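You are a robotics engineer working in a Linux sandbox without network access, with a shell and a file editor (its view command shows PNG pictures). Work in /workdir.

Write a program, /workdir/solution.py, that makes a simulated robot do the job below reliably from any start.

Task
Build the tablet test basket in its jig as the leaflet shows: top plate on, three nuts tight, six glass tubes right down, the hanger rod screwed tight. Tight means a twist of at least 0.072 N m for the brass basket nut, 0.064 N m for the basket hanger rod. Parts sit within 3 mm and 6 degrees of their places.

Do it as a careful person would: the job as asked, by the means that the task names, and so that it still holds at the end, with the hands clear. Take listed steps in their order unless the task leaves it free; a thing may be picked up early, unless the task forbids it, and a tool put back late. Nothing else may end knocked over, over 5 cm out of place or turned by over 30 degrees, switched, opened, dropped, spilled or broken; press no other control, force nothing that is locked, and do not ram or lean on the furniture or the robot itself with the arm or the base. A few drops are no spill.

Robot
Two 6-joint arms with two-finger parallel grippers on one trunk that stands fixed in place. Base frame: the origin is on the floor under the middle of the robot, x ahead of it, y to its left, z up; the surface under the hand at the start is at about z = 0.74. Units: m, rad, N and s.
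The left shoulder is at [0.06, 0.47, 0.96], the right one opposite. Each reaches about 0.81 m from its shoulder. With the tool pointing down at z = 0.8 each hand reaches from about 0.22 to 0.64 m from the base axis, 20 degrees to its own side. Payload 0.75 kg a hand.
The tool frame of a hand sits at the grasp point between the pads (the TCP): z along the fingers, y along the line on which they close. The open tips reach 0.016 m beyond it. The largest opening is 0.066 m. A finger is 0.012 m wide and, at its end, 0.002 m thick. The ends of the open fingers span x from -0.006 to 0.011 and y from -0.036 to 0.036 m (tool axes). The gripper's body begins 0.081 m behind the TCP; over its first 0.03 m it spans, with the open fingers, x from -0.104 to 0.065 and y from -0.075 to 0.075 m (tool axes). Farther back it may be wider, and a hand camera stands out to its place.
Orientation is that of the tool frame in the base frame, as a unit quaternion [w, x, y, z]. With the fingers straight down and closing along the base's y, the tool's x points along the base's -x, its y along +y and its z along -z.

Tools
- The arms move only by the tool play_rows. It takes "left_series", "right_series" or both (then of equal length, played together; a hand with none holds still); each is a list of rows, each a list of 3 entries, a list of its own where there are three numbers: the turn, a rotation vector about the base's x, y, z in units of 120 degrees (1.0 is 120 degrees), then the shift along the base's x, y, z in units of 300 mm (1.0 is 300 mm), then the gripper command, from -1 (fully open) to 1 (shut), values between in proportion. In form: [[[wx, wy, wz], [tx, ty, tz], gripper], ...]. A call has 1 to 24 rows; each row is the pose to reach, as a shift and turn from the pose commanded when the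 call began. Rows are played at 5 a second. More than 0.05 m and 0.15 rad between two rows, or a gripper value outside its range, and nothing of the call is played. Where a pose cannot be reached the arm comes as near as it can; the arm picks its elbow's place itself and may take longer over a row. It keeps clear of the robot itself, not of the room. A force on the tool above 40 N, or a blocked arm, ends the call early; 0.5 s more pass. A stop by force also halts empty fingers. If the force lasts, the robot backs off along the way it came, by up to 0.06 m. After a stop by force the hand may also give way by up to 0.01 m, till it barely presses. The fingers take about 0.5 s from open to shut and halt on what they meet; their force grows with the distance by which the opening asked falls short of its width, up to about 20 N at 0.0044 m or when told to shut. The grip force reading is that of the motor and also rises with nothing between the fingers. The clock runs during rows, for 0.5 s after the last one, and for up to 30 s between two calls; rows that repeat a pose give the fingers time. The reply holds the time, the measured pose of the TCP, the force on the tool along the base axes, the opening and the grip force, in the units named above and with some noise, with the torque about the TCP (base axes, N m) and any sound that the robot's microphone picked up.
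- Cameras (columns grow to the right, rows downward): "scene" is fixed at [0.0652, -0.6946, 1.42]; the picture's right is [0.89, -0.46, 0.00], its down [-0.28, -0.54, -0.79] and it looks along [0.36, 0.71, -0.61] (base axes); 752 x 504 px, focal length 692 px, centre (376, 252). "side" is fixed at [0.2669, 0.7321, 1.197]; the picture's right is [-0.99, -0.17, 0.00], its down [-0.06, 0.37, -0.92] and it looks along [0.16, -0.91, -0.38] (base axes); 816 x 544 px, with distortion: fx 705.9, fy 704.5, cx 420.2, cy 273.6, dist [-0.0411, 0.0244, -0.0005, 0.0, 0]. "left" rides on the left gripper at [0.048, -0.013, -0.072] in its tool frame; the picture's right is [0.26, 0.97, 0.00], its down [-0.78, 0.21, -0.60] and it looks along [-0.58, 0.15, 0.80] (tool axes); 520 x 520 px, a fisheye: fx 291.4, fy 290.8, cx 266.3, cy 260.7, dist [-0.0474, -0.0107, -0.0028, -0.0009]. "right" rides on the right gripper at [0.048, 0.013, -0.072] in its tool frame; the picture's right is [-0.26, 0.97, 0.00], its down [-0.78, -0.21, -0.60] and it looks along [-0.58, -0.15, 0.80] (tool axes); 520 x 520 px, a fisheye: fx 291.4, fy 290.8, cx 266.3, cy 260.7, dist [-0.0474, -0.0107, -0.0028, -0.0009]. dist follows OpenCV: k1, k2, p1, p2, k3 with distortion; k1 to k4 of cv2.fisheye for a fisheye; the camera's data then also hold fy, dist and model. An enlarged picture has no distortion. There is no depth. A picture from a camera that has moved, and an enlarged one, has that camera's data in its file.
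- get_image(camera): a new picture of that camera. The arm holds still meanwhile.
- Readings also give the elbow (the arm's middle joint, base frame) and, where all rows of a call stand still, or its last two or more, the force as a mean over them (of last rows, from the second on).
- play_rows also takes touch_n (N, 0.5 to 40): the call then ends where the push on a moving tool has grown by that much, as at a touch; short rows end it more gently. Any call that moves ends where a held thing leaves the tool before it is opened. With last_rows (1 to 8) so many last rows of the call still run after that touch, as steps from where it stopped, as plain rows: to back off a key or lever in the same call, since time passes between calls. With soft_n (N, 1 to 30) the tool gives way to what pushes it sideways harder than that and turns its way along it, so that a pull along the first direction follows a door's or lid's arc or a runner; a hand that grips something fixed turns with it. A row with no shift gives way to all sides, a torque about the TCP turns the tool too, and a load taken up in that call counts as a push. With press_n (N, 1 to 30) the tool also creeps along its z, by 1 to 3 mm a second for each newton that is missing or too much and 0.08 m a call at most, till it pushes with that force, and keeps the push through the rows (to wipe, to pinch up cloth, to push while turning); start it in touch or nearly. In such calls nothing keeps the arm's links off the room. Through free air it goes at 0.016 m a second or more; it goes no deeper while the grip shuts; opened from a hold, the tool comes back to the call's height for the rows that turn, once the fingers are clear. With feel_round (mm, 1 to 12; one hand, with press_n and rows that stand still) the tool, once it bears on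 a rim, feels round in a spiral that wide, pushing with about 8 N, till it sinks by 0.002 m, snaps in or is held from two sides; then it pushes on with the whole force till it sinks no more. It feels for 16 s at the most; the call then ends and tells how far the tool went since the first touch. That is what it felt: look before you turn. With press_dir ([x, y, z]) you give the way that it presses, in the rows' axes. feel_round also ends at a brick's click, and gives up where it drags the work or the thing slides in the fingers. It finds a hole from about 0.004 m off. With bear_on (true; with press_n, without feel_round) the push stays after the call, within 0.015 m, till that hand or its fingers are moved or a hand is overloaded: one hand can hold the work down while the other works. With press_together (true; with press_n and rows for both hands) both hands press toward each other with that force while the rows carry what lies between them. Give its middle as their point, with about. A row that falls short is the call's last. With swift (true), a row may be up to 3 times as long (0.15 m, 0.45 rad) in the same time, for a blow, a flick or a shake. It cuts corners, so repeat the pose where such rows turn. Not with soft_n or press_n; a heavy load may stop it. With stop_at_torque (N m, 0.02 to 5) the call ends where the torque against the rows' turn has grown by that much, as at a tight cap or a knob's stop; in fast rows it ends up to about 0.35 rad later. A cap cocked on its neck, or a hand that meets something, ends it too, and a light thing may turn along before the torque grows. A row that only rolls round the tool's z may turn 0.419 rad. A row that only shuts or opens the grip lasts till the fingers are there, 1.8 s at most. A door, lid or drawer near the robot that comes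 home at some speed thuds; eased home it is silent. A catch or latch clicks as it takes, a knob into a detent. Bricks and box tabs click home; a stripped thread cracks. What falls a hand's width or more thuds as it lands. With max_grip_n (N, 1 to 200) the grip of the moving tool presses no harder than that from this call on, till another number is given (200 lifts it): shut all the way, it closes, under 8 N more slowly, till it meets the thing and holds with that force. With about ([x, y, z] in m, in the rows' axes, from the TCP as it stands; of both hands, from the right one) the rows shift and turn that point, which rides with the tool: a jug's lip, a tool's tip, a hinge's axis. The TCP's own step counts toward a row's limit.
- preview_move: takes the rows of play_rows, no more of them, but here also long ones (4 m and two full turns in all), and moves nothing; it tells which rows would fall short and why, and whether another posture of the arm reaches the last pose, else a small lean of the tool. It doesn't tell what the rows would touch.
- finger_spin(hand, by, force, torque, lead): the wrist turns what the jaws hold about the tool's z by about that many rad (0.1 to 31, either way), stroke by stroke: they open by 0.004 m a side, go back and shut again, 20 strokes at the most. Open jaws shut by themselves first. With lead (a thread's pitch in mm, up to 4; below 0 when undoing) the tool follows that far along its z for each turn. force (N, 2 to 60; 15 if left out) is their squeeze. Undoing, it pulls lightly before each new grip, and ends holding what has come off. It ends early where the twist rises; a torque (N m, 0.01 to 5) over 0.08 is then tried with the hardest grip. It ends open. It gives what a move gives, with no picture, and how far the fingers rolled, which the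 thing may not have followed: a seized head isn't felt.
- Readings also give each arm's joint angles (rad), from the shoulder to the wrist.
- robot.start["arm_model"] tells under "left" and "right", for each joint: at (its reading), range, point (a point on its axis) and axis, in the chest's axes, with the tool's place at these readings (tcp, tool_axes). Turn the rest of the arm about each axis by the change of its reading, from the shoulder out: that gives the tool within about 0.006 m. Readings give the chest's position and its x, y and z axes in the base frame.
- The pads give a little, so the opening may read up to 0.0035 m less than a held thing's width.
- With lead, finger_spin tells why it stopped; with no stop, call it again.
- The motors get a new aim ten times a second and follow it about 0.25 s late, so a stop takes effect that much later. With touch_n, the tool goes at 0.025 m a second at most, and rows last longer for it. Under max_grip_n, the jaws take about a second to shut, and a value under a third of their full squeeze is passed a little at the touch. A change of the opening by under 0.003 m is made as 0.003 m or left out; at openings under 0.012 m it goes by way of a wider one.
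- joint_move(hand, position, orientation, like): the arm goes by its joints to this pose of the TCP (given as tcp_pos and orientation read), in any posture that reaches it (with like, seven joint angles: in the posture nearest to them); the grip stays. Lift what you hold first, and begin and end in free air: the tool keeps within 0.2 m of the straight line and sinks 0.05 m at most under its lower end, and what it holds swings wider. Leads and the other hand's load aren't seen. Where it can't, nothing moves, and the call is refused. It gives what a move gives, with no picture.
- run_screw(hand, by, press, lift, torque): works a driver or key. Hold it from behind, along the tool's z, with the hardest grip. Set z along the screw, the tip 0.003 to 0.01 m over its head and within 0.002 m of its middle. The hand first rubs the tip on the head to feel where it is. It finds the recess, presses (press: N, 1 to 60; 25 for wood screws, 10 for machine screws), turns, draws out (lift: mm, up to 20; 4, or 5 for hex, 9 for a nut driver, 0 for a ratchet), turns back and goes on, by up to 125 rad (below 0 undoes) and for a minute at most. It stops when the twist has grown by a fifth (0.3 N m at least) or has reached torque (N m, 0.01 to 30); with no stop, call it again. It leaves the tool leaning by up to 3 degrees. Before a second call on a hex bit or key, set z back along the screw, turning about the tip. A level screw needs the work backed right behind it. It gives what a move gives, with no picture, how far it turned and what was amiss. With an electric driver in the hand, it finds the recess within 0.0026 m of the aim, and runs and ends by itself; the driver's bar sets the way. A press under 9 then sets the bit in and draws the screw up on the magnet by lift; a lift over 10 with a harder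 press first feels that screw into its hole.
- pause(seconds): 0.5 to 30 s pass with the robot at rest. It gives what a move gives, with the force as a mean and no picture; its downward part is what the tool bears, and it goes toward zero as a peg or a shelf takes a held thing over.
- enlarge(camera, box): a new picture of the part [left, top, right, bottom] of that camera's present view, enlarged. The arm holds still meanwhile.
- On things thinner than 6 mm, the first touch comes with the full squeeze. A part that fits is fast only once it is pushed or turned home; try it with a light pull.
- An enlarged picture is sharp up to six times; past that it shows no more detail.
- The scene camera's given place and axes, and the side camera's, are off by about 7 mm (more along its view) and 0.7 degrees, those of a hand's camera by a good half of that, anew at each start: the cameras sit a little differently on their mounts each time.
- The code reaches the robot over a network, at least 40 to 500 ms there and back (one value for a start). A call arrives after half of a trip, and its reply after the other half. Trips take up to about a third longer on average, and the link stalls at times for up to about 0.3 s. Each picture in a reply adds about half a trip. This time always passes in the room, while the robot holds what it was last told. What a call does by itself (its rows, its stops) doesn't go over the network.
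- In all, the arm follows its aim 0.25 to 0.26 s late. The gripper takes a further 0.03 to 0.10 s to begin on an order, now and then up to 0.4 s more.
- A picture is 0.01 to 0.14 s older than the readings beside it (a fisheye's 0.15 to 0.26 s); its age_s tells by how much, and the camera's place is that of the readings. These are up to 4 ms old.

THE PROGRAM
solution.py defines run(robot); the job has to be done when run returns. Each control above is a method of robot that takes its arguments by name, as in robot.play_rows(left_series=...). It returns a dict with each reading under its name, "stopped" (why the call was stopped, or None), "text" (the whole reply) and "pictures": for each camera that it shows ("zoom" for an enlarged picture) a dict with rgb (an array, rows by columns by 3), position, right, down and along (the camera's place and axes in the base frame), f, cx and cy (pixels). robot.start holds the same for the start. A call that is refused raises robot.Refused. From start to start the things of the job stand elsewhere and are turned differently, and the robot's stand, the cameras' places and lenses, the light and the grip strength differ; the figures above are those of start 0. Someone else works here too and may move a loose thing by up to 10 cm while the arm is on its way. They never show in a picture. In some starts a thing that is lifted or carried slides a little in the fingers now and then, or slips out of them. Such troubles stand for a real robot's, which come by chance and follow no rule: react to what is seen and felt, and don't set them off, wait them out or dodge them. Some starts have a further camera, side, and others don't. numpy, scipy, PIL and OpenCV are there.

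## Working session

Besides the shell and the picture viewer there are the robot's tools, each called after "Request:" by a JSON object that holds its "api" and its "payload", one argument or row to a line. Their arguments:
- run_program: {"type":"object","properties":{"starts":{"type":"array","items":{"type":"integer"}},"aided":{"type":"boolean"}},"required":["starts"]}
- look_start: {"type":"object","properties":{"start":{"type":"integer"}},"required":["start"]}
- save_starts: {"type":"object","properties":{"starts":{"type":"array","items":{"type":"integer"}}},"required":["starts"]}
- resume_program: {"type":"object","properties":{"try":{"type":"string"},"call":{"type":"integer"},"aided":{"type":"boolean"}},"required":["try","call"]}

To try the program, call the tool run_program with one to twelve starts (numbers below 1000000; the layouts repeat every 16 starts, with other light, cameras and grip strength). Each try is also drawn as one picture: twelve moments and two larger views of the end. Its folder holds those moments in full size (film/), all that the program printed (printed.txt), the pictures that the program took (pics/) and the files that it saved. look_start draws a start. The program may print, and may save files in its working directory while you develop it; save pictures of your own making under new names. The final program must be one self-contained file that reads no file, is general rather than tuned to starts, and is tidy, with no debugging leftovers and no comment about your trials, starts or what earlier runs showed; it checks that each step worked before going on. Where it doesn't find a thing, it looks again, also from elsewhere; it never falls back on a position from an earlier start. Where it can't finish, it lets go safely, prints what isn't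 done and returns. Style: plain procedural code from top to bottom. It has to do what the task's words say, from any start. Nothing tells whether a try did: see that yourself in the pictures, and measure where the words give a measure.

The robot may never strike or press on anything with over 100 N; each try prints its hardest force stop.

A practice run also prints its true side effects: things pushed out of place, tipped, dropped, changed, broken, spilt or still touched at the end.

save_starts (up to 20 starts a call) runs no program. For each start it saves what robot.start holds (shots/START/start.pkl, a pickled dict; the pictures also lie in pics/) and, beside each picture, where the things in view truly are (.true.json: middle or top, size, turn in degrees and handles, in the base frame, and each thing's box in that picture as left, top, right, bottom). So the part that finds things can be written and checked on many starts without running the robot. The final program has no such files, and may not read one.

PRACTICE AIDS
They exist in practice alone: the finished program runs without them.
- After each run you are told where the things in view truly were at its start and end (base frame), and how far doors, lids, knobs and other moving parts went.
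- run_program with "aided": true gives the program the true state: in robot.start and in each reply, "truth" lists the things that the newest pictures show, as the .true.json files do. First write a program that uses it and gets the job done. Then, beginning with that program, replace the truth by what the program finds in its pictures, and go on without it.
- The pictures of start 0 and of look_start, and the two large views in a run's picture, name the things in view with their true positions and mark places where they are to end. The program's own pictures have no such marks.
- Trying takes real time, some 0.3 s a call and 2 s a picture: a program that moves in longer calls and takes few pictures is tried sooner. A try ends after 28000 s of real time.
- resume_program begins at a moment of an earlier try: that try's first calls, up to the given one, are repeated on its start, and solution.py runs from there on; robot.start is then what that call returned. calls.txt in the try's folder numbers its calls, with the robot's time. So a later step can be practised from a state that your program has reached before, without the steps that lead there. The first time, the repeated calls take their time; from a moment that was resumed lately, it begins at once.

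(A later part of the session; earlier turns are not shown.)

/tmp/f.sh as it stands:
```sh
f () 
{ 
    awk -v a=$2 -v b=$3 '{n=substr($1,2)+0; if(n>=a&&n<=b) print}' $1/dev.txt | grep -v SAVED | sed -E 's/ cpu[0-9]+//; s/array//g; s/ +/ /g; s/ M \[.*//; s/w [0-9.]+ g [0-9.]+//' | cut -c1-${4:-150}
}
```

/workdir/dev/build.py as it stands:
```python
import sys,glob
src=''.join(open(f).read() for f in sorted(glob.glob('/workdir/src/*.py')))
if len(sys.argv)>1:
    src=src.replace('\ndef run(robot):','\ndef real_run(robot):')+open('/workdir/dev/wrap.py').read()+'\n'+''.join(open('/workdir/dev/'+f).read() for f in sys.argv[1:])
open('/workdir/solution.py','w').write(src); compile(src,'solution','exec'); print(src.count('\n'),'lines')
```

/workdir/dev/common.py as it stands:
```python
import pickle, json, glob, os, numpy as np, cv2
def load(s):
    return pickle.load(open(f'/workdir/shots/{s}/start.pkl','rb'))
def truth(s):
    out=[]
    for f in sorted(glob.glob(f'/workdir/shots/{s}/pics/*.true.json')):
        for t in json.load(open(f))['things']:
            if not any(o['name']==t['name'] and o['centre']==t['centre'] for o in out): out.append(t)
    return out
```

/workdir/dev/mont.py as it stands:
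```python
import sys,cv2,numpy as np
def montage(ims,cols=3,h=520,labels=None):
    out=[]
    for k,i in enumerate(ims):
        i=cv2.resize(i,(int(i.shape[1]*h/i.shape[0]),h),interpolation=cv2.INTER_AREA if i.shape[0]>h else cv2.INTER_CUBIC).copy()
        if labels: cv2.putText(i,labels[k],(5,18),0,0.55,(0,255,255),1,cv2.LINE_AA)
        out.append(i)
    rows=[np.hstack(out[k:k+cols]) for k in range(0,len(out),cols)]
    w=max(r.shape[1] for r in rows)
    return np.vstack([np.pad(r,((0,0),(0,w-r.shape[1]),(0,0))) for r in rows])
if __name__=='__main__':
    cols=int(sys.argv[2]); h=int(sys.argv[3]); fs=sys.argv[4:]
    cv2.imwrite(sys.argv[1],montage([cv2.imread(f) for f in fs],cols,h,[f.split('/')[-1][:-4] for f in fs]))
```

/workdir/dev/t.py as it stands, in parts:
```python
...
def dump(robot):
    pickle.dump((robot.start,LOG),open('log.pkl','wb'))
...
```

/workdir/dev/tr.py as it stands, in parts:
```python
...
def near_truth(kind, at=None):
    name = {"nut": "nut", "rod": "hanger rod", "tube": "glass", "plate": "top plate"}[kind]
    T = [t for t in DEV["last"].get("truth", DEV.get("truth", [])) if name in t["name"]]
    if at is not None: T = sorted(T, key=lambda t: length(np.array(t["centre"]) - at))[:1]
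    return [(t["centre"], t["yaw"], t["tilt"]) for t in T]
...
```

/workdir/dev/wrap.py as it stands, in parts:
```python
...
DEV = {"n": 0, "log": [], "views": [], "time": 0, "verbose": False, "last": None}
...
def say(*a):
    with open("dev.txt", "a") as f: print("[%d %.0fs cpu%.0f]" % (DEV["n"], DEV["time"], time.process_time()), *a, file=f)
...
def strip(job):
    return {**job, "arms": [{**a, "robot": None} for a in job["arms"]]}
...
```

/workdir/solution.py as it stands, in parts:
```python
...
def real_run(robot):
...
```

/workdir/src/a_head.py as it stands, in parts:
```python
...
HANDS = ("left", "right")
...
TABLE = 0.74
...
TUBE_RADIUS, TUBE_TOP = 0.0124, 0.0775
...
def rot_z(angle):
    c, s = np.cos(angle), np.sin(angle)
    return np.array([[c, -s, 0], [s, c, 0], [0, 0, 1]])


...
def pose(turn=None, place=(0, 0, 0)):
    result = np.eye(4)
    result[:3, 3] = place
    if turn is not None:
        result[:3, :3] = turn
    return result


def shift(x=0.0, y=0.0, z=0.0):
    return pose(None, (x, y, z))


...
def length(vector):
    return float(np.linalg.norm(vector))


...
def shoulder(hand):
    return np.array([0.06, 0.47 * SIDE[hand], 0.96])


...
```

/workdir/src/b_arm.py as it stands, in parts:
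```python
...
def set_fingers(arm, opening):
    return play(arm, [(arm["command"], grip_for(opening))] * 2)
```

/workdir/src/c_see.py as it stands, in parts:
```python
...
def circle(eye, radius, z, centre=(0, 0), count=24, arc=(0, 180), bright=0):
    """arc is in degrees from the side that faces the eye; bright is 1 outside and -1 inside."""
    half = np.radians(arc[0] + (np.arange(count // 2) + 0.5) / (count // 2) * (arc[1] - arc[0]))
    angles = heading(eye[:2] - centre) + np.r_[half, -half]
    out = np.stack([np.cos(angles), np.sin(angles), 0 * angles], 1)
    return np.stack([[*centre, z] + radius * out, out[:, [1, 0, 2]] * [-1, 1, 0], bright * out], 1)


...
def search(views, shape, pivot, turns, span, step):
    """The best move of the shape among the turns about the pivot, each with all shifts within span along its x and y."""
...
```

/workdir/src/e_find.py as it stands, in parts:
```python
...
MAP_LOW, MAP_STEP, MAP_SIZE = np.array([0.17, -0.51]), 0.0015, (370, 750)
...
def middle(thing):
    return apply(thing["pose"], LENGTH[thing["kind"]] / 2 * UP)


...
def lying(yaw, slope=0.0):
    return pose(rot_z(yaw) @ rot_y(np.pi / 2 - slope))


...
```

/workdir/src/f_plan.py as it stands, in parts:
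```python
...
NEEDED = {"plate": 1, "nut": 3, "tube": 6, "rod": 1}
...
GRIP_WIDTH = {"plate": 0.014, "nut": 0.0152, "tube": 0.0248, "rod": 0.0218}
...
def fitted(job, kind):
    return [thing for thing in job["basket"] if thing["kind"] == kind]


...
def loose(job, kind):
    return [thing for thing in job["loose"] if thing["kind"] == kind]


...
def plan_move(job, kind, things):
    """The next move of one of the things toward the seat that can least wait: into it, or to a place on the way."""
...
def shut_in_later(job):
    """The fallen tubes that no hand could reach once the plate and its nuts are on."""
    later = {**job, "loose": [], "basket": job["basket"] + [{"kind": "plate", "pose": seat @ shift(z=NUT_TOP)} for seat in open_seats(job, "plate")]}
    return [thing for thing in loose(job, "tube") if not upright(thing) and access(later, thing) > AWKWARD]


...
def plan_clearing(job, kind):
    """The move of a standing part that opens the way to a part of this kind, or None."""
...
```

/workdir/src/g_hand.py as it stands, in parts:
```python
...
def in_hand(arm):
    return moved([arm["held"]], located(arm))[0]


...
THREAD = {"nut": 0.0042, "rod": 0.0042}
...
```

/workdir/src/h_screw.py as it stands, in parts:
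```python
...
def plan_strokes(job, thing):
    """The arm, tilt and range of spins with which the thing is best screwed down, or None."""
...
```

```bash
cd /workdir/runs; . /tmp/f.sh; f 026_start33 676 700 230; python3 - <<'E'
import pickle
for run,lo,hi,name in (('026_start33',686,705,'glass'),('026_start37',300,375,'nut')):
    log,views=pickle.load(open(f'/workdir/runs/{run}/log.pkl','rb'))
    for l in log:
        if lo<=l[0]<=hi and isinstance(l[3],dict) and l[3].get('truth'):
            print(run,l[0],l[1],l[3].get('time'),[(t['centre'],t['yaw'],t['tilt']) for t in l[3]['truth'] if name in t['name'] and t['centre'][2]<0.785])
E
```

```text
[676 1044s] inspect [-0.96 -0.2 -0.59 0.01 0.59 -0. ] ['0.71', '0.51', '0.43'] [([0.417, 0.116, 0.798], -120.0, 0)]
[676 1044s] move_one True
[676 1044s] PLAN tube left lay tilt 90 cost 10.6 from [403. 47. 761.] to [276. 164. 752.] grip 39
[680 1059s] find_again [-1.67 -0.95 -1.21 0.06 0.14 -0.59] ['0.51']
[682 1063s] settle True [-0.53 0.16 -0.56]
[683 1064s] fetch held  F [ 0.8 -2.6 -0.6]
[686 1067s] held True [ 0.24 -0.02 0.06 -0.35 1.01 0. ] ['0.31', '0.31']
[689 1072s] held True [-0.83 -0.29 -0.39 -0.46 1.12 0. ] ['0.53', '0.48']
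[693 1079s] left [295.4 128.91 750.9 ] [([0.288, 0.124, 0.753], -151.0, 90)]
[693 1079s] move_one True
[693 1079s] PLAN tube right relay tilt -52 cost 8.9 from [295. 129. 751.] to [280. 10. 740.] grip 68
[697 1097s] find_again None ['0.04']
[697 1097s] fetch lost  F [-0.4 -1.1 0.2]
[697 1097s] free_hand None w 37.0
[699 1100s] move_one False
026_start33 686 enlarge None []
026_start33 687 play_rows 1071.4 [([0.284, 0.126, 0.773], -151.0, 89)]
026_start33 688 pause 1072.5 [([0.284, 0.126, 0.773], -151.0, 89)]
026_start33 689 enlarge None [([0.284, 0.125, 0.773], -151.0, 89)]
026_start33 690 play_rows 1074.4 [([0.285, 0.124, 0.761], -150.0, 88)]
026_start33 691 play_rows 1076.2 [([0.285, 0.123, 0.753], -150.0, 89)]
026_start33 692 play_rows 1077.3 [([0.288, 0.124, 0.753], -151.0, 90)]
026_start33 693 play_rows 1079.1 [([0.288, 0.124, 0.753], -151.0, 90)]
026_start33 694 play_rows 1090.4 [([0.288, 0.124, 0.753], -151.0, 90)]
026_start33 695 play_rows 1095.6 [([0.3, 0.048, 0.753], 179.0, 90)]
026_start33 696 pause 1096.7 [([0.3, 0.048, 0.753], 179.0, 90)]
026_start33 697 enlarge None [([0.3, 0.048, 0.753], 179.0, 90)]
026_start33 698 play_rows 1098.0 [([0.3, 0.048, 0.753], 179.0, 90)]
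026_start33 699 play_rows 1099.8 [([0.3, 0.048, 0.753], 179.0, 90)]
026_start33 700 play_rows 1105.2 [([0.3, 0.048, 0.753], 179.0, 90)]
026_start33 701 play_rows 1106.0 [([0.3, 0.048, 0.753], 179.0, 90)]
026_start33 702 pause 1107.1 [([0.3, 0.048, 0.753], 179.0, 90)]
026_start33 703 enlarge None [([0.3, 0.048, 0.753], 179.0, 90)]
026_start33 704 enlarge None [([0.3, 0.048, 0.753], 179.0, 90)]
026_start33 705 play_rows 1110.1 [([0.3, 0.048, 0.753], 179.0, 90)]
026_start37 300 joint_move 481.4 [([0.452, 0.418, 0.746], -151.0, 0), ([0.284, 0.11, 0.746], 99.0, 0)]
026_start37 301 play_rows 482.8 [([0.452, 0.418, 0.746], -151.0, 0), ([0.284, 0.11, 0.746], 99.0, 0)]
026_start37 302 play_rows 484.9 [([0.452, 0.418, 0.746], -151.0, 0), ([0.284, 0.11, 0.746], 99.0, 0)]
026_start37 303 pause 486.2 [([0.452, 0.418, 0.746], -151.0, 0), ([0.284, 0.11, 0.746], 99.0, 0)]
026_start37 304 enlarge None [([0.452, 0.418, 0.746], -151.0, 0), ([0.284, 0.11, 0.746], 99.0, 0)]
026_start37 305 enlarge None [([0.452, 0.418, 0.746], -151.0, 0), ([0.284, 0.11, 0.746], 99.0, 0)]
026_start37 306 play_rows 490.1 [([0.452, 0.418, 0.746], -151.0, 0), ([0.284, 0.11, 0.746], 99.0, 0)]
026_start37 307 play_rows 494.1 [([0.452, 0.418, 0.746], -151.0, 0), ([0.284, 0.11, 0.746], 99.0, 0)]
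026_start37 308 pause 495.5 [([0.452, 0.418, 0.746], -151.0, 0), ([0.284, 0.11, 0.746], 99.0, 0)]
026_start37 309 enlarge None [([0.452, 0.418, 0.746], -151.0, 0), ([0.284, 0.11, 0.746], 99.0, 0)]
026_start37 310 play_rows 497.8 [([0.452, 0.418, 0.746], -151.0, 0), ([0.284, 0.11, 0.746], 99.0, 0)]
026_start37 311 play_rows 499.8 [([0.452, 0.418, 0.746], -151.0, 0), ([0.284, 0.11, 0.746], 99.0, 0)]
026_start37 312 play_rows 501.1 [([0.452, 0.418, 0.747], -149.0, 0), ([0.284, 0.11, 0.746], 99.0, 0)]
026_start37 313 play_rows 503.5 [([0.454, 0.418, 0.782], -149.0, 0), ([0.284, 0.11, 0.746], 99.0, 0)]
026_start37 314 pause 504.8 [([0.454, 0.418, 0.782], -149.0, 0), ([0.284, 0.11, 0.746], 99.0, 0)]
026_start37 315 enlarge None [([0.454, 0.418, 0.782], -149.0, 0), ([0.284, 0.11, 0.746], 99.0, 0)]
026_start37 316 play_rows 509.9 [([0.284, 0.11, 0.746], 99.0, 0)]
026_start37 317 pause 511.2 [([0.284, 0.11, 0.746], 99.0, 0)]
026_start37 318 enlarge None [([0.284, 0.11, 0.746], 99.0, 0)]
026_start37 319 enlarge None [([0.284, 0.11, 0.746], 99.0, 0)]
026_start37 320 play_rows 513.8 [([0.284, 0.11, 0.746], 99.0, 0)]
026_start37 321 play_rows 515.1 [([0.284, 0.11, 0.746], 99.0, 0)]
026_start37 322 play_rows 516.5 [([0.284, 0.11, 0.746], 99.0, 0)]
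026_start37 323 play_rows 518.3 [([0.284, 0.11, 0.746], 99.0, 0)]
026_start37 324 pause 519.5 [([0.284, 0.11, 0.746], 99.0, 0)]
026_start37 325 enlarge None [([0.284, 0.11, 0.746], 99.0, 0)]
026_start37 326 enlarge None [([0.284, 0.11, 0.746], 99.0, 0)]
026_start37 327 play_rows 522.0 [([0.284, 0.11, 0.746], 99.0, 0)]
026_start37 328 play_rows 524.0 [([0.284, 0.11, 0.746], 99.0, 0)]
026_start37 329 pause 525.3 [([0.284, 0.11, 0.746], 99.0, 0)]
026_start37 330 enlarge None [([0.284, 0.11, 0.746], 99.0, 0)]
026_start37 331 enlarge None [([0.284, 0.11, 0.746], 99.0, 0)]
026_start37 332 play_rows 528.2 [([0.284, 0.11, 0.746], 99.0, 0)]
026_start37 333 play_rows 530.0 [([0.284, 0.11, 0.746], 99.0, 0)]
026_start37 334 pause 531.3 [([0.284, 0.11, 0.746], 99.0, 0)]
026_start37 335 enlarge None [([0.284, 0.11, 0.746], 99.0, 0)]
026_start37 336 enlarge None [([0.284, 0.11, 0.746], 99.0, 0)]
026_start37 337 play_rows 534.4 [([0.284, 0.11, 0.746], 99.0, 0)]
026_start37 338 play_rows 537.6 [([0.284, 0.11, 0.746], 99.0, 0)]
026_start37 339 play_rows 541.7 [([0.284, 0.11, 0.746], 99.0, 0)]
026_start37 340 play_rows 547.1 [([0.284, 0.11, 0.746], 99.0, 0)]
026_start37 341 play_rows 551.4 [([0.284, 0.11, 0.746], 99.0, 0)]
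026_start37 342 play_rows 556.3 [([0.284, 0.11, 0.746], 99.0, 0)]
026_start37 343 play_rows 560.5 [([0.284, 0.11, 0.746], 99.0, 0)]
026_start37 344 play_rows 565.9 [([0.284, 0.11, 0.746], 99.0, 0)]
026_start37 345 play_rows 570.1 [([0.284, 0.11, 0.746], 99.0, 0)]
026_start37 346 play_rows 575.5 [([0.284, 0.11, 0.746], 99.0, 0)]
026_start37 347 play_rows 580.1 [([0.284, 0.11, 0.746], 99.0, 0)]
026_start37 348 play_rows 585.5 [([0.284, 0.11, 0.746], 99.0, 0)]
026_start37 349 play_rows 589.8 [([0.284, 0.11, 0.746], 99.0, 0)]
026_start37 350 play_rows 595.3 [([0.284, 0.11, 0.746], 99.0, 0)]
026_start37 351 play_rows 601.0 [([0.284, 0.11, 0.746], 99.0, 0)]
026_start37 352 play_rows 602.0 [([0.284, 0.11, 0.746], 99.0, 0)]
026_start37 353 play_rows 606.5 [([0.284, 0.11, 0.746], 99.0, 0)]
026_start37 354 play_rows 612.1 [([0.284, 0.11, 0.746], 99.0, 0)]
026_start37 355 play_rows 613.1 [([0.284, 0.11, 0.746], 99.0, 0)]
026_start37 356 play_rows 617.6 [([0.284, 0.11, 0.746], 99.0, 0)]
026_start37 357 play_rows 619.6 [([0.284, 0.11, 0.746], 99.0, 0)]
026_start37 358 joint_move 620.7 [([0.284, 0.11, 0.746], 99.0, 0)]
026_start37 359 play_rows 623.9 [([0.284, 0.11, 0.746], 99.0, 0)]
026_start37 360 play_rows 625.1 [([0.284, 0.11, 0.746], 99.0, 0)]
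026_start37 361 joint_move 626.1 [([0.284, 0.11, 0.746], 99.0, 0)]
026_start37 362 play_rows 627.5 [([0.284, 0.11, 0.746], 99.0, 0)]
026_start37 363 play_rows 629.8 [([0.284, 0.11, 0.746], 99.0, 0)]
026_start37 364 pause 631.0 [([0.284, 0.11, 0.746], 99.0, 0)]
026_start37 365 enlarge None [([0.284, 0.11, 0.746], 99.0, 0)]
026_start37 366 enlarge None [([0.284, 0.11, 0.746], 99.0, 0)]
026_start37 367 play_rows 635.5 [([0.239, 0.059, 0.746], 90.0, 0)]
026_start37 368 pause 636.8 [([0.239, 0.059, 0.746], 90.0, 0)]
026_start37 369 enlarge None [([0.239, 0.059, 0.746], 90.0, 0)]
026_start37 370 play_rows 638.7 [([0.239, 0.059, 0.746], 90.0, 0)]
026_start37 371 play_rows 640.8 [([0.239, 0.059, 0.746], 90.0, 0)]
026_start37 372 play_rows 643.5 [([0.239, 0.059, 0.746], 90.0, 0)]
026_start37 373 pause 644.8 [([0.239, 0.059, 0.746], 90.0, 0)]
026_start37 374 enlarge None [([0.239, 0.059, 0.746], 90.0, 0)]
026_start37 375 enlarge None [([0.239, 0.059, 0.746], 90.0, 0)]
```

```bash
cd /workdir/dev; grep -l REFUSED ../runs/02*/dev.txt; cat p1.py; python3 - <<'E'
import common,numpy as np
for s in range(16):
    T=common.truth(s); F=np.array([t for t in T if t['name']=='basket frame'][0]['centre'])
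    def r(t): c=(np.array(t['centre'])-F)*1e3; return '(%.0f,%.0f%s)'%(c[0],c[1],' L%d y%d'%(t['tilt'],t['yaw']) if t['tilt']>5 else ' b' if t['name'].startswith('glass') and t['centre'][2]>0.783 else '')
    g=lambda n:' '.join(r(t) for t in T if n in t['name'])
    print(s,F[:2],'P',g('top plate'),'N',g('nut'),'R',g('hanger rod'),'B',g('board'),[t['yaw'] for t in T if 'board' in t['name']],'T',g('glass'),'Lf',g('leaflet'))
print([ (t['name'],t.get('size')) for t in common.truth(1)])
E
```

```text
exec(open('lib.py').read())
# planner check on true layouts
def fake(s):
    jigc=[t for t in common.truth(s) if t['name']=='basket frame'][0]['centre']; jig={'kind':'jig','pose':shift(jigc[0],jigc[1],0.756)}
    loose=[]
    for k,c,tilt,yaw in true_things(s,jig):
        if k=='stand': continue
        if tilt<10: P=pose(rot_z(np.radians(yaw+90)),c)
        else: P=shift(*c)@lying(np.radians({0:-179,2:0,4:0,10:90,14:0,1:72,9:-90}[s] if s in(1,9) else yaw+90),np.radians(90-tilt))
        loose.append({'kind':k,'pose':P@shift(z=-LENGTH[k]/2)})
    free=np.ones(MAP_SIZE[::-1],np.uint8)
    def box(c,hx,hy,yaw): cv2.fillConvexPoly(free,np.round((np.array([c[:2]+rot_z(yaw)[:2,:2]@[a*hx,b*hy] for a,b in((1,1),(1,-1),(-1,-1),(-1,1))])-MAP_LOW)/MAP_STEP).astype(int),0)
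    box(np.array(jigc),0.064,0.064,0); box(np.array(jigc),0.012,0.09,0); box(np.array([0.17,0]),0.04,1,0)
    for t in common.truth(s):
        if 'board' in t['name']: box(np.array(t['centre']),0.08,0.058,np.radians(t['yaw']))
        if 'stand' in t['name']: box(np.array(t['centre']),0.026,0.026,0)
    return {'arms':[{'hand':h,'error':np.zeros(15)} for h in HANDS],'basket':[jig],'loose':loose,'slid':np.zeros(3),'free':cv2.distanceTransform(free,cv2.DIST_L2,5)*MAP_STEP}
if __name__=='__main__':
  for s in map(int,sys.argv[1:]):
    job=fake(s); out=[]; t=time.time()
    def do(p,kind):
        out.append('%s%s%s t%d c%.0f%s'%(kind[0],'' if p['final'] else '~',p['arm']['hand'][0].upper(),round(np.degrees(p['tilt'])),p['cost'],'' if p['final'] else ' (%.2f,%.2f)'%(*p['goal'][:2,3],)+('' if p['goal'][2,2]>0.9 else 'g%.0f'%(1e3*grip_height(p['version'])))))
        job['loose']=[x for x in job['loose'] if x is not p['thing']]
        job['basket' if p['final'] else 'loose'].append({'kind':kind,'pose':p['goal']})
    sh=shut_in_later(job); out.append("shut %d"%len(sh))
    if sh:
        p=plan_move(job,'tube',sh)
        if p: do(p,'tube')
        else: out.append('early NONE')
    for kind,n in NEEDED.items():
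        while len(fitted(job,kind))<n:
            p=plan_move(job,kind,loose(job,kind))
            if p is None:
                p=plan_clearing(job,kind)
                if p is None: out.append(kind+':NONE'); break
                job['slid']+=(p['goal']-p['thing']['pose'])[:3,3]*p['slide']; do(p,p['thing']['kind'])
            else: do(p,kind)
            if len(out)>25: break
    print(s,'%.0fs'%(time.time()-t),' | '.join(out),flush=True)
0 [ 0.492 -0.02 ] P (-120,119) N (113,171) (98,232) (94,96) R (52,162) B (-40,-205) [-90.0] T (-195,-55) (-164,-152) (56,-321) (-73,-83) (73,-215 L90 y-91) (-10,-257 b) Lf 
1 [0.442 0.13 ] P (-102,205) N (-73,375) (-12,203) (6,168) R (129,206) B (-34,-217) [-104.0] T (-53,-92 L76 y162) (-63,-210 b) (-154,-197) (-97,-22) (-21,-211 b) (-17,-275 b) Lf (256,-100)
2 [0.442 0.13 ] P (-100,163) N (-47,310) (-2,121) (97,70) R (90,176) B (-82,-232) [-90.0] T (-141,-112) (-112,-232 b) (-154,-348 L90 y90) (-99,-61) (-52,-232 b) (26,-269) Lf (259,69)
3 [0.492 0.13 ] P (-137,94) N (25,280) (61,150) (-44,229) R (95,207) B (-151,-142) [-99.0] T (-197,-81 b) (-181,-137 b) (-189,-189 b) (49,-116) (-121,-146 b) (115,-277) Lf (248,-12)
4 [0.442 0.08 ] P (-79,167) N (37,268) (129,241) (52,107) R (48,161) B (-81,-214) [-106.0] T (-173,-18) (-110,-206 b) (-145,-253 b) (49,-87) (25,-232 L90 y74) (-66,-272 b) Lf (231,-103)
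5 [0.392 0.08 ] P (-99,136) N (60,339) (-4,220) (-108,30) R (69,113) B (-79,-234) [-83.0] T (-115,-185 b) (-109,-237 b) (-103,-289 b) (92,-16) (79,-224) (-44,-282 b) Lf (241,-104)
6 [0.492 0.18 ] P (-126,144) N (-35,171) (120,108) (52,87) R (57,168) B (-40,-205) [-90.0] T (-70,-153 b) (-119,-150) (-133,-229) (74,-105) (-10,-205 b) (127,-245) Lf 
7 [ 0.442 -0.07 ] P (-79,182) N (43,340) (53,267) (37,138) R (123,49) B  [] T (-120,-131 b) (-135,-191 b) (-80,-321) (93,-90) (-81,-164 b) (-58,-211 b) Lf (268,85)
8 [0.392 0.08 ] P (-116,194) N (60,196) (97,63) (35,103) R (157,177) B (-39,-201) [-99.0] T (-61,-145 b) (-69,-196 b) (-77,-247 b) (46,-79) (8,-215 b) (73,-271) Lf (248,-94)
9 [0.492 0.03 ] P (-141,103) N (-12,301) (118,110) (101,65) R (97,214) B (14,-248) [-93.0] T (1,-208 b) (-16,-246 b) (-121,-235) (-7,-143 L82 y87) (63,-257 b) (41,-301 b) Lf 
10 [0.442 0.13 ] P (-63,218) N (65,328) (-6,121) (102,96) R (83,206) B (24,-189) [-85.0] T (-143,-92) (-6,-192 b) (5,-333) (89,-54 L90 y-180) (54,-186 b) (18,-269 b) Lf (247,125)
11 [0.442 0.13 ] P (-129,95) N (-20,233) (42,169) (106,125) R (108,200) B (-22,-251) [-86.0] T (-121,-77) (-55,-126) (-134,-205) (49,-91) (8,-249 b) (11,-301 b) Lf (244,-80)
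12 [0.442 0.03 ] P (-103,159) N (-93,285) (121,110) (109,46) R (137,175) B (-63,-182) [-92.0] T (-92,-129 b) (-93,-181 b) (-68,-309) (54,-105) (-33,-183 b) (70,-246) Lf (269,-87)
13 [ 0.492 -0.02 ] P (-134,92) N (-1,319) (-99,197) (-48,117) R (90,167) B  [] T (-185,-9) (-144,-80) (103,-309 b) (75,-102) (91,-237 b) (138,-275 b) Lf 
14 [0.492 0.08 ] P (-135,190) N (-9,312) (-27,155) (-94,66) R (78,210) B (-99,-225) [-60.0] T (-151,-195 b) (-104,-238 b) (-167,-323 L90 y-60) (45,-117) (-53,-192 b) (153,-247) Lf 
15 [0.442 0.08 ] P (-132,232) N (-10,319) (-17,127) (-108,30) R (116,212) B (-41,-241) [-77.0] T (-105,-76) (-71,-247 b) (-149,-307) (-8,-122) (-12,-234 b) (-1,-285 b) Lf 
[('basket top plate', [0.098, 0.097, 0.024]), ('glass basket tube', [0.024, 0.024, 0.078]), ('glass basket tube', [0.024, 0.024, 0.078]), ('glass basket tube', [0.024, 0.024, 0.078]), ('glass basket tube', [0.024, 0.024, 0.078]), ('glass basket tube', [0.024, 0.024, 0.078]), ('glass basket tube', [0.024, 0.024, 0.078]), ('brass basket nut', [0.015, 0.015, 0.013]), ('brass basket nut', [0.015, 0.015, 0.013]), ('brass basket nut', [0.015, 0.015, 0.013]), ('basket hanger rod', [0.022, 0.022, 0.09]), ('tube draining board', [0.16, 0.116, 0.023]), ('basket frame', [0.098, 0.098, 0.084]), ('basket leaflet', [0.42, 0.193, 0.265]), ('hanger stand', [0.052, 0.052, 0.026]), ('red hose plug', [0.017, 0.015, 0.046])]
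```

```bash
cd /workdir/runs; grep -B4 -E "left the tool" */dev.txt | grep -E "PLAN|left the tool|fetch|held" | cut -c1-200; echo; python3 - <<'E'
import re,glob
# slides in the fingers: large corrections of the held pose after the first measurement
for f in sorted(glob.glob('/workdir/runs/02[2-6]*/dev.txt')):
    kind=None;k=0
    for l in open(f):
        if 'PLAN' in l: kind=l.split('PLAN')[1].split()[0];k=0
        m=re.search(r'held (True|False) \[([^\]]*)\]',l)
        if m:
            v=[float(x) for x in m.group(2).split()];k+=1
            if m.group(1)=='False' or (max(map(abs,v[3:]))>3.5 or max(map(abs,v[:3]))>3): print(f.split('/')[3],kind,k,l.strip()[:150])
E
```

```text
019_start13/dev.txt-[360 864s cpu23] PLAN tube left final tilt 36 cost 5.5 from [ 332. -104.  779.] to [502. -12. 759.] 0.003
019_start13/dev.txt:[370 895s cpu23]   ! play_rows stopped in row 5 (left hand): the held thing left the tool; the commanded pose is now the measured one
024_start18/dev.txt-[110 179s cpu33]   fetch held w 12.6 g 30.1 F [-1.   1.2  0.4]
024_start18/dev.txt-[112 181s cpu33]     held True [ 0.18 -0.26 -0.01 -0.11  0.09 -0.19] ['0.78', '0.78']
024_start18/dev.txt:[113 184s cpu33]   ! play_rows stopped in row 6 (left hand): the held thing left the tool; the commanded pose is now the measured one
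026_start33/dev.txt-[143 182s cpu25]   fetch held w 12.5 g 33.4 F [ 0.3 -0.5  0.6]
026_start33/dev.txt:[144 184s cpu25]   ! play_rows stopped in row 8 (left hand): the held thing left the tool; the commanded pose is now the measured one
026_start33/dev.txt-[228 284s cpu39]   fetch held w 12.5 g 33.1 F [ 1.6 -1.5  1.1]
026_start33/dev.txt-[231 287s cpu39]     held True [-0.19 -0.24  0.    0.13 -0.05 -0.26] ['0.67', '0.67']
026_start33/dev.txt:[232 289s cpu39]   ! play_rows stopped in row 5 (left hand): the held thing left the tool; the commanded pose is now the measured one

022_start14 tube 2 [127 200s cpu31]     held True [-8.3   0.03  0.1  -0.04  6.39  0.  ] ['0.21', '0.76']
023_start17 tube 2 [450 1067s cpu77]     held True [ 3.33  0.6  -0.34  0.45 -2.38  0.  ] ['0.73', '0.71']
023_start18 rod 6 [528 1014s cpu69]     held True [ 17.54  -6.66   2.39  -4.77 -13.25   0.01] ['0.36', '0.47']
023_start25 plate 6 [176 232s cpu23]     held False [0. 0. 0. 0. 0. 0.] ['0.25', '0.25']
023_start25 plate 7 [178 234s cpu23]     held False [0. 0. 0. 0. 0. 0.] ['0.24', '0.22']
023_start25 plate 8 [181 239s cpu23]     held False [0. 0. 0. 0. 0. 0.] ['0.28', '0.33']
023_start27 tube 3 [425 856s cpu35]     held True [-2.65  3.61  0.11  3.26  0.65  0.  ] ['0.38', '0.53']
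024_start16 plate 2 [110 172s cpu27]     held False [0. 0. 0. 0. 0. 0.] ['0.17', '0.22']
024_start16 plate 3 [112 174s cpu27]     held False [0. 0. 0. 0. 0. 0.] ['0.17', '0.25']
024_start16 plate 4 [114 176s cpu27]     held False [0. 0. 0. 0. 0. 0.] ['0.19', '0.23']
024_start16 plate 5 [116 177s cpu27]     held False [0. 0. 0. 0. 0. 0.] ['0.17', '0.22']
024_start16 plate 6 [118 179s cpu27]     held False [0. 0. 0. 0. 0. 0.] ['0.15', '0.22']
024_start16 plate 7 [120 181s cpu27]     held False [0. 0. 0. 0. 0. 0.] ['0.18', '0.22']
024_start16 plate 8 [123 187s cpu28]     held False [0. 0. 0. 0. 0. 0.] ['0.21', '0.28']
026_start33 tube 2 [643 993s cpu102]     held True [ 0.06  0.31 -3.13  0.21  0.04  0.  ] ['0.79', '0.91']
026_start38 rod 1 [716 1133s cpu79]     held True [ 4.27 -0.61 -5.09 -0.58 -3.02 -0.  ] ['0.26', '0.58']
026_start38 rod 2 [720 1138s cpu79]     held True [-5.1   0.63 -0.45  0.46  2.95  0.  ] ['0.42', '0.68']
026_start43 tube 2 [692 1088s cpu107]     held True [ 3.09 -0.11  0.17 -0.1  -2.41 -0.  ] ['0.73', '0.72']
026_start44 tube 3 [515 891s cpu52]     held True [-9.74 -5.2  -1.68 -5.72  7.14 -0.02] ['0.25', '0.43']
```

```bash
cd /workdir/dev; cat > sab2.py <<'E'
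# practice only: let parts go on purpose on their way, to exercise the recovery
_travel, _follow2 = travel, follow
def travel(job, arm, goal, opening=None):
    if arm["held"] and arm.get("fresh"):
        arm["fresh"] = False; kind = arm["held"]["kind"]
        DEV.setdefault("lifts", {}); DEV["lifts"][kind] = DEV["lifts"].get(kind, 0) + 1
        DEV["cut"] = DEV["drops"].get((kind, DEV["lifts"][kind]))
    return _travel(job, arm, goal, opening)
def follow(arm, path, grip=None):
    cut = DEV.pop("cut", None)
    if cut is None: return _follow2(arm, path, grip)
    _follow2(arm, path[:max(int(len(path) * cut), 1)], grip)
    kind = arm["held"]["kind"]; at = middle(in_hand(arm))
    set_fingers(arm, GRIP_WIDTH[kind] + 0.006); arm["robot"].pause(seconds=1.0); set_fingers(arm, 0)
    say("SABOTAGE dropped", kind, "from", at * 1e3, near_truth(kind, at))
    return False
_take_hold = take_hold
def take_hold(job, plan):
    plan["arm"]["fresh"] = True
    return _take_hold(job, plan)
def main(robot):
    rng = np.random.default_rng(int(robot.start["left_tcp_pos"][0] * 1e4))
    pool = [("plate", 1), ("nut", int(rng.integers(1, 4))), ("nut", int(rng.integers(1, 4))), ("tube", int(rng.integers(1, 4))), ("tube", int(rng.integers(4, 7))), ("rod", 1)]
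    DEV["drops"] = {pool[i]: float(rng.uniform(0.15, 0.6)) for i in rng.choice(6, 3, replace=False)}
    say("drops", DEV["drops"])
    real_run(robot)
E
python3 build.py tr.py sab2.py
cat > p5.py <<'E'
exec(open('lib.py').read())
# planner check on made-up layouts of the same kind
def layout(seed):
    rng=np.random.default_rng(seed)
    while True:
        jig=np.array([rng.choice([.392,.442,.442,.492,.492]),rng.choice([-.07,-.02,.03,.08,.08,.13,.13,.18])])
        T=[]; U=rng.uniform
        def reach(p): return min(length(p-shoulder(h)[:2]) for h in HANDS)<0.64 and p[0]>0.26 and p[0]<0.645
        def put(kind,xr,yr,r,**k):
            for _ in range(200):
                p=jig+np.array([U(*xr),U(*yr)])/1e3
                if reach(p) and length(np.maximum(abs(p-jig)-0.062,0))>r+0.012 and all(length(p-t['p'])>r+t['r']+0.018 for t in T if t['kind']!='board') and all(length(np.maximum(abs(rot_z(-t['yaw'])[:2,:2]@(p-t['p']))-[.08,.058],0))>r+0.003 for t in T if t['kind']=='board'):
                    T.append({'kind':kind,'p':p,'r':r,'yaw':U(-np.pi,np.pi),**k}); return True
        B=jig+np.array([U(-150,25),U(-252,-180)])/1e3; by=np.radians(U(-108,-60)); T.append({'kind':'board','p':B,'yaw':by,'r':0})
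        n=rng.integers(1,5)
        for i in rng.choice(6,n,replace=False): T.append({'kind':'tube','p':B+rot_z(by)[:2,:2]@[(i%3-1)*.052,(i//3-.5)*.06],'r':.0124,'z':.008,'yaw':0})
        ok=all(reach(t['p']) for t in T)
        ok=ok and put('plate',(-142,-62),(90,235),.049) and put('rod',(45,160),(45,215),.026,z=.005)
        ok=ok and all(put('nut',(-110,130),(30,375),.008) for _ in range(3))
        fall=rng.random()<0.5
        ok=ok and all(put('tube',(-197,155),(-350,-10),.0124) for _ in range(6-n-fall))
        ok=ok and (not fall or put('tube',(-170,100),(-350,-50),.028,lying=True))
        if ok: return jig,T
def fake(seed):
    jigc,T=layout(seed); jig={'kind':'jig','pose':shift(*jigc,0.756)}; loose=[]
    for t in T:
        if t['kind']=='board': continue
        P=shift(*t['p'],TABLE+.0124)@lying(t['yaw'])@shift(z=-TUBE_TOP/2) if t.get('lying') else pose(rot_z(t['yaw']),[*t['p'],TABLE+t.get('z',0)])
        loose.append({'kind':t['kind'],'pose':P})
    job={'arms':[{'hand':h,'error':np.zeros(15)} for h in HANDS],'basket':[jig],'loose':loose,'slid':np.zeros(3),'T':T}
    remap(job); return job
def remap(job):
    free=np.ones(MAP_SIZE[::-1],np.uint8); jigc=job['basket'][0]['pose'][:2,3]
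    def box(c,hx,hy,yaw): cv2.fillConvexPoly(free,np.round((np.array([c[:2]+rot_z(yaw)[:2,:2]@[a*hx,b*hy] for a,b in((1,1),(1,-1),(-1,-1),(-1,1))])-MAP_LOW)/MAP_STEP).astype(int),0)
    box(jigc,0.064,0.064,0); box(jigc,0.012,0.09,0); box(np.array([0.17,0]),0.04,1,0)
    for t in job['T']:
        if t['kind']=='board': box(t['p'],0.08,0.058,t['yaw'])
        if t['kind']=='rod': cv2.circle(free,np.round((t['p']+job['slid'][:2]-MAP_LOW)/MAP_STEP).astype(int).tolist(),int(.027/MAP_STEP),0,-1)
    job['free']=cv2.distanceTransform(free,cv2.DIST_L2,5)*MAP_STEP
def next_move(job,kind):
    plan = plan_move(job, "tube", shut_in_later(job)) if kind == "plate" else None
    return plan or plan_move(job, kind, loose(job, kind)) or plan_clearing(job, kind)
if 'choose_move' in globals(): next_move=choose_move
def simulate(s):
    job=fake(s); out=[]; t=time.time(); bad=None
    for kind,n in NEEDED.items():
        while len(fitted(job,kind))<n and not bad:
            p=next_move(job,kind)
            if p is None or len(out)>30: bad=kind; break
            k=p['thing']['kind']
            out.append('%s%s%s%d c%.0f%s'%(k[0],'' if p['final'] else '~',p['arm']['hand'][0].upper(),round(np.degrees(p['tilt'])),p['cost'],'S' if p.get('slide') else ''))
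            job['loose']=[x for x in job['loose'] if x is not p['thing']]
            if p['final'] and k in THREAD and plan_strokes(job,{'kind':k,'pose':pose(None,p['goal'][:3,3])}) is None: bad='strokes '+k
            job['basket' if p['final'] else 'loose'].append({'kind':k,'pose':p['goal']})
            if p.get('slide'): job['slid']+=(p['goal']-p['thing']['pose'])[:3,3]*[1,1,0]; remap(job)
    print(s,'FAIL '+bad if bad else 'ok',job['basket'][0]['pose'][:2,3],'%.0fs'%(time.time()-t),' '.join(out),flush=True)
    if bad: pickle.dump(job,open('/tmp/p5_%d.pkl'%s,'wb'))
if __name__=='__main__':
    for s in (range(*map(int,sys.argv[1].split(':'))) if ':' in sys.argv[1] else map(int,sys.argv[1:])): simulate(s)
E
timeout 200 python3 p5.py 0:2; nohup nice python3 p5.py 2:200 > /tmp/p5_a.txt 2>&1 &
```

```text
1841 lines
0 ok [0.49 0.13] 34s pL0 c0 nL10 c1 nL0 c1 nL10 c1 tL10 c2 tL10 c3 tL10 c2 tL36 c5 tL44 c5 t~R-52 c9 tL10 c3 rL20 c0
1 ok [0.44 0.08] 33s pL0 c0 nL10 c1 nL0 c1 nL0 c1 tL10 c2 tL28 c3 t~R0 c4 tL10 c2 tR36 c4 tR28 c4 t~R0 c6 tL10 c3 rL20 c0
```

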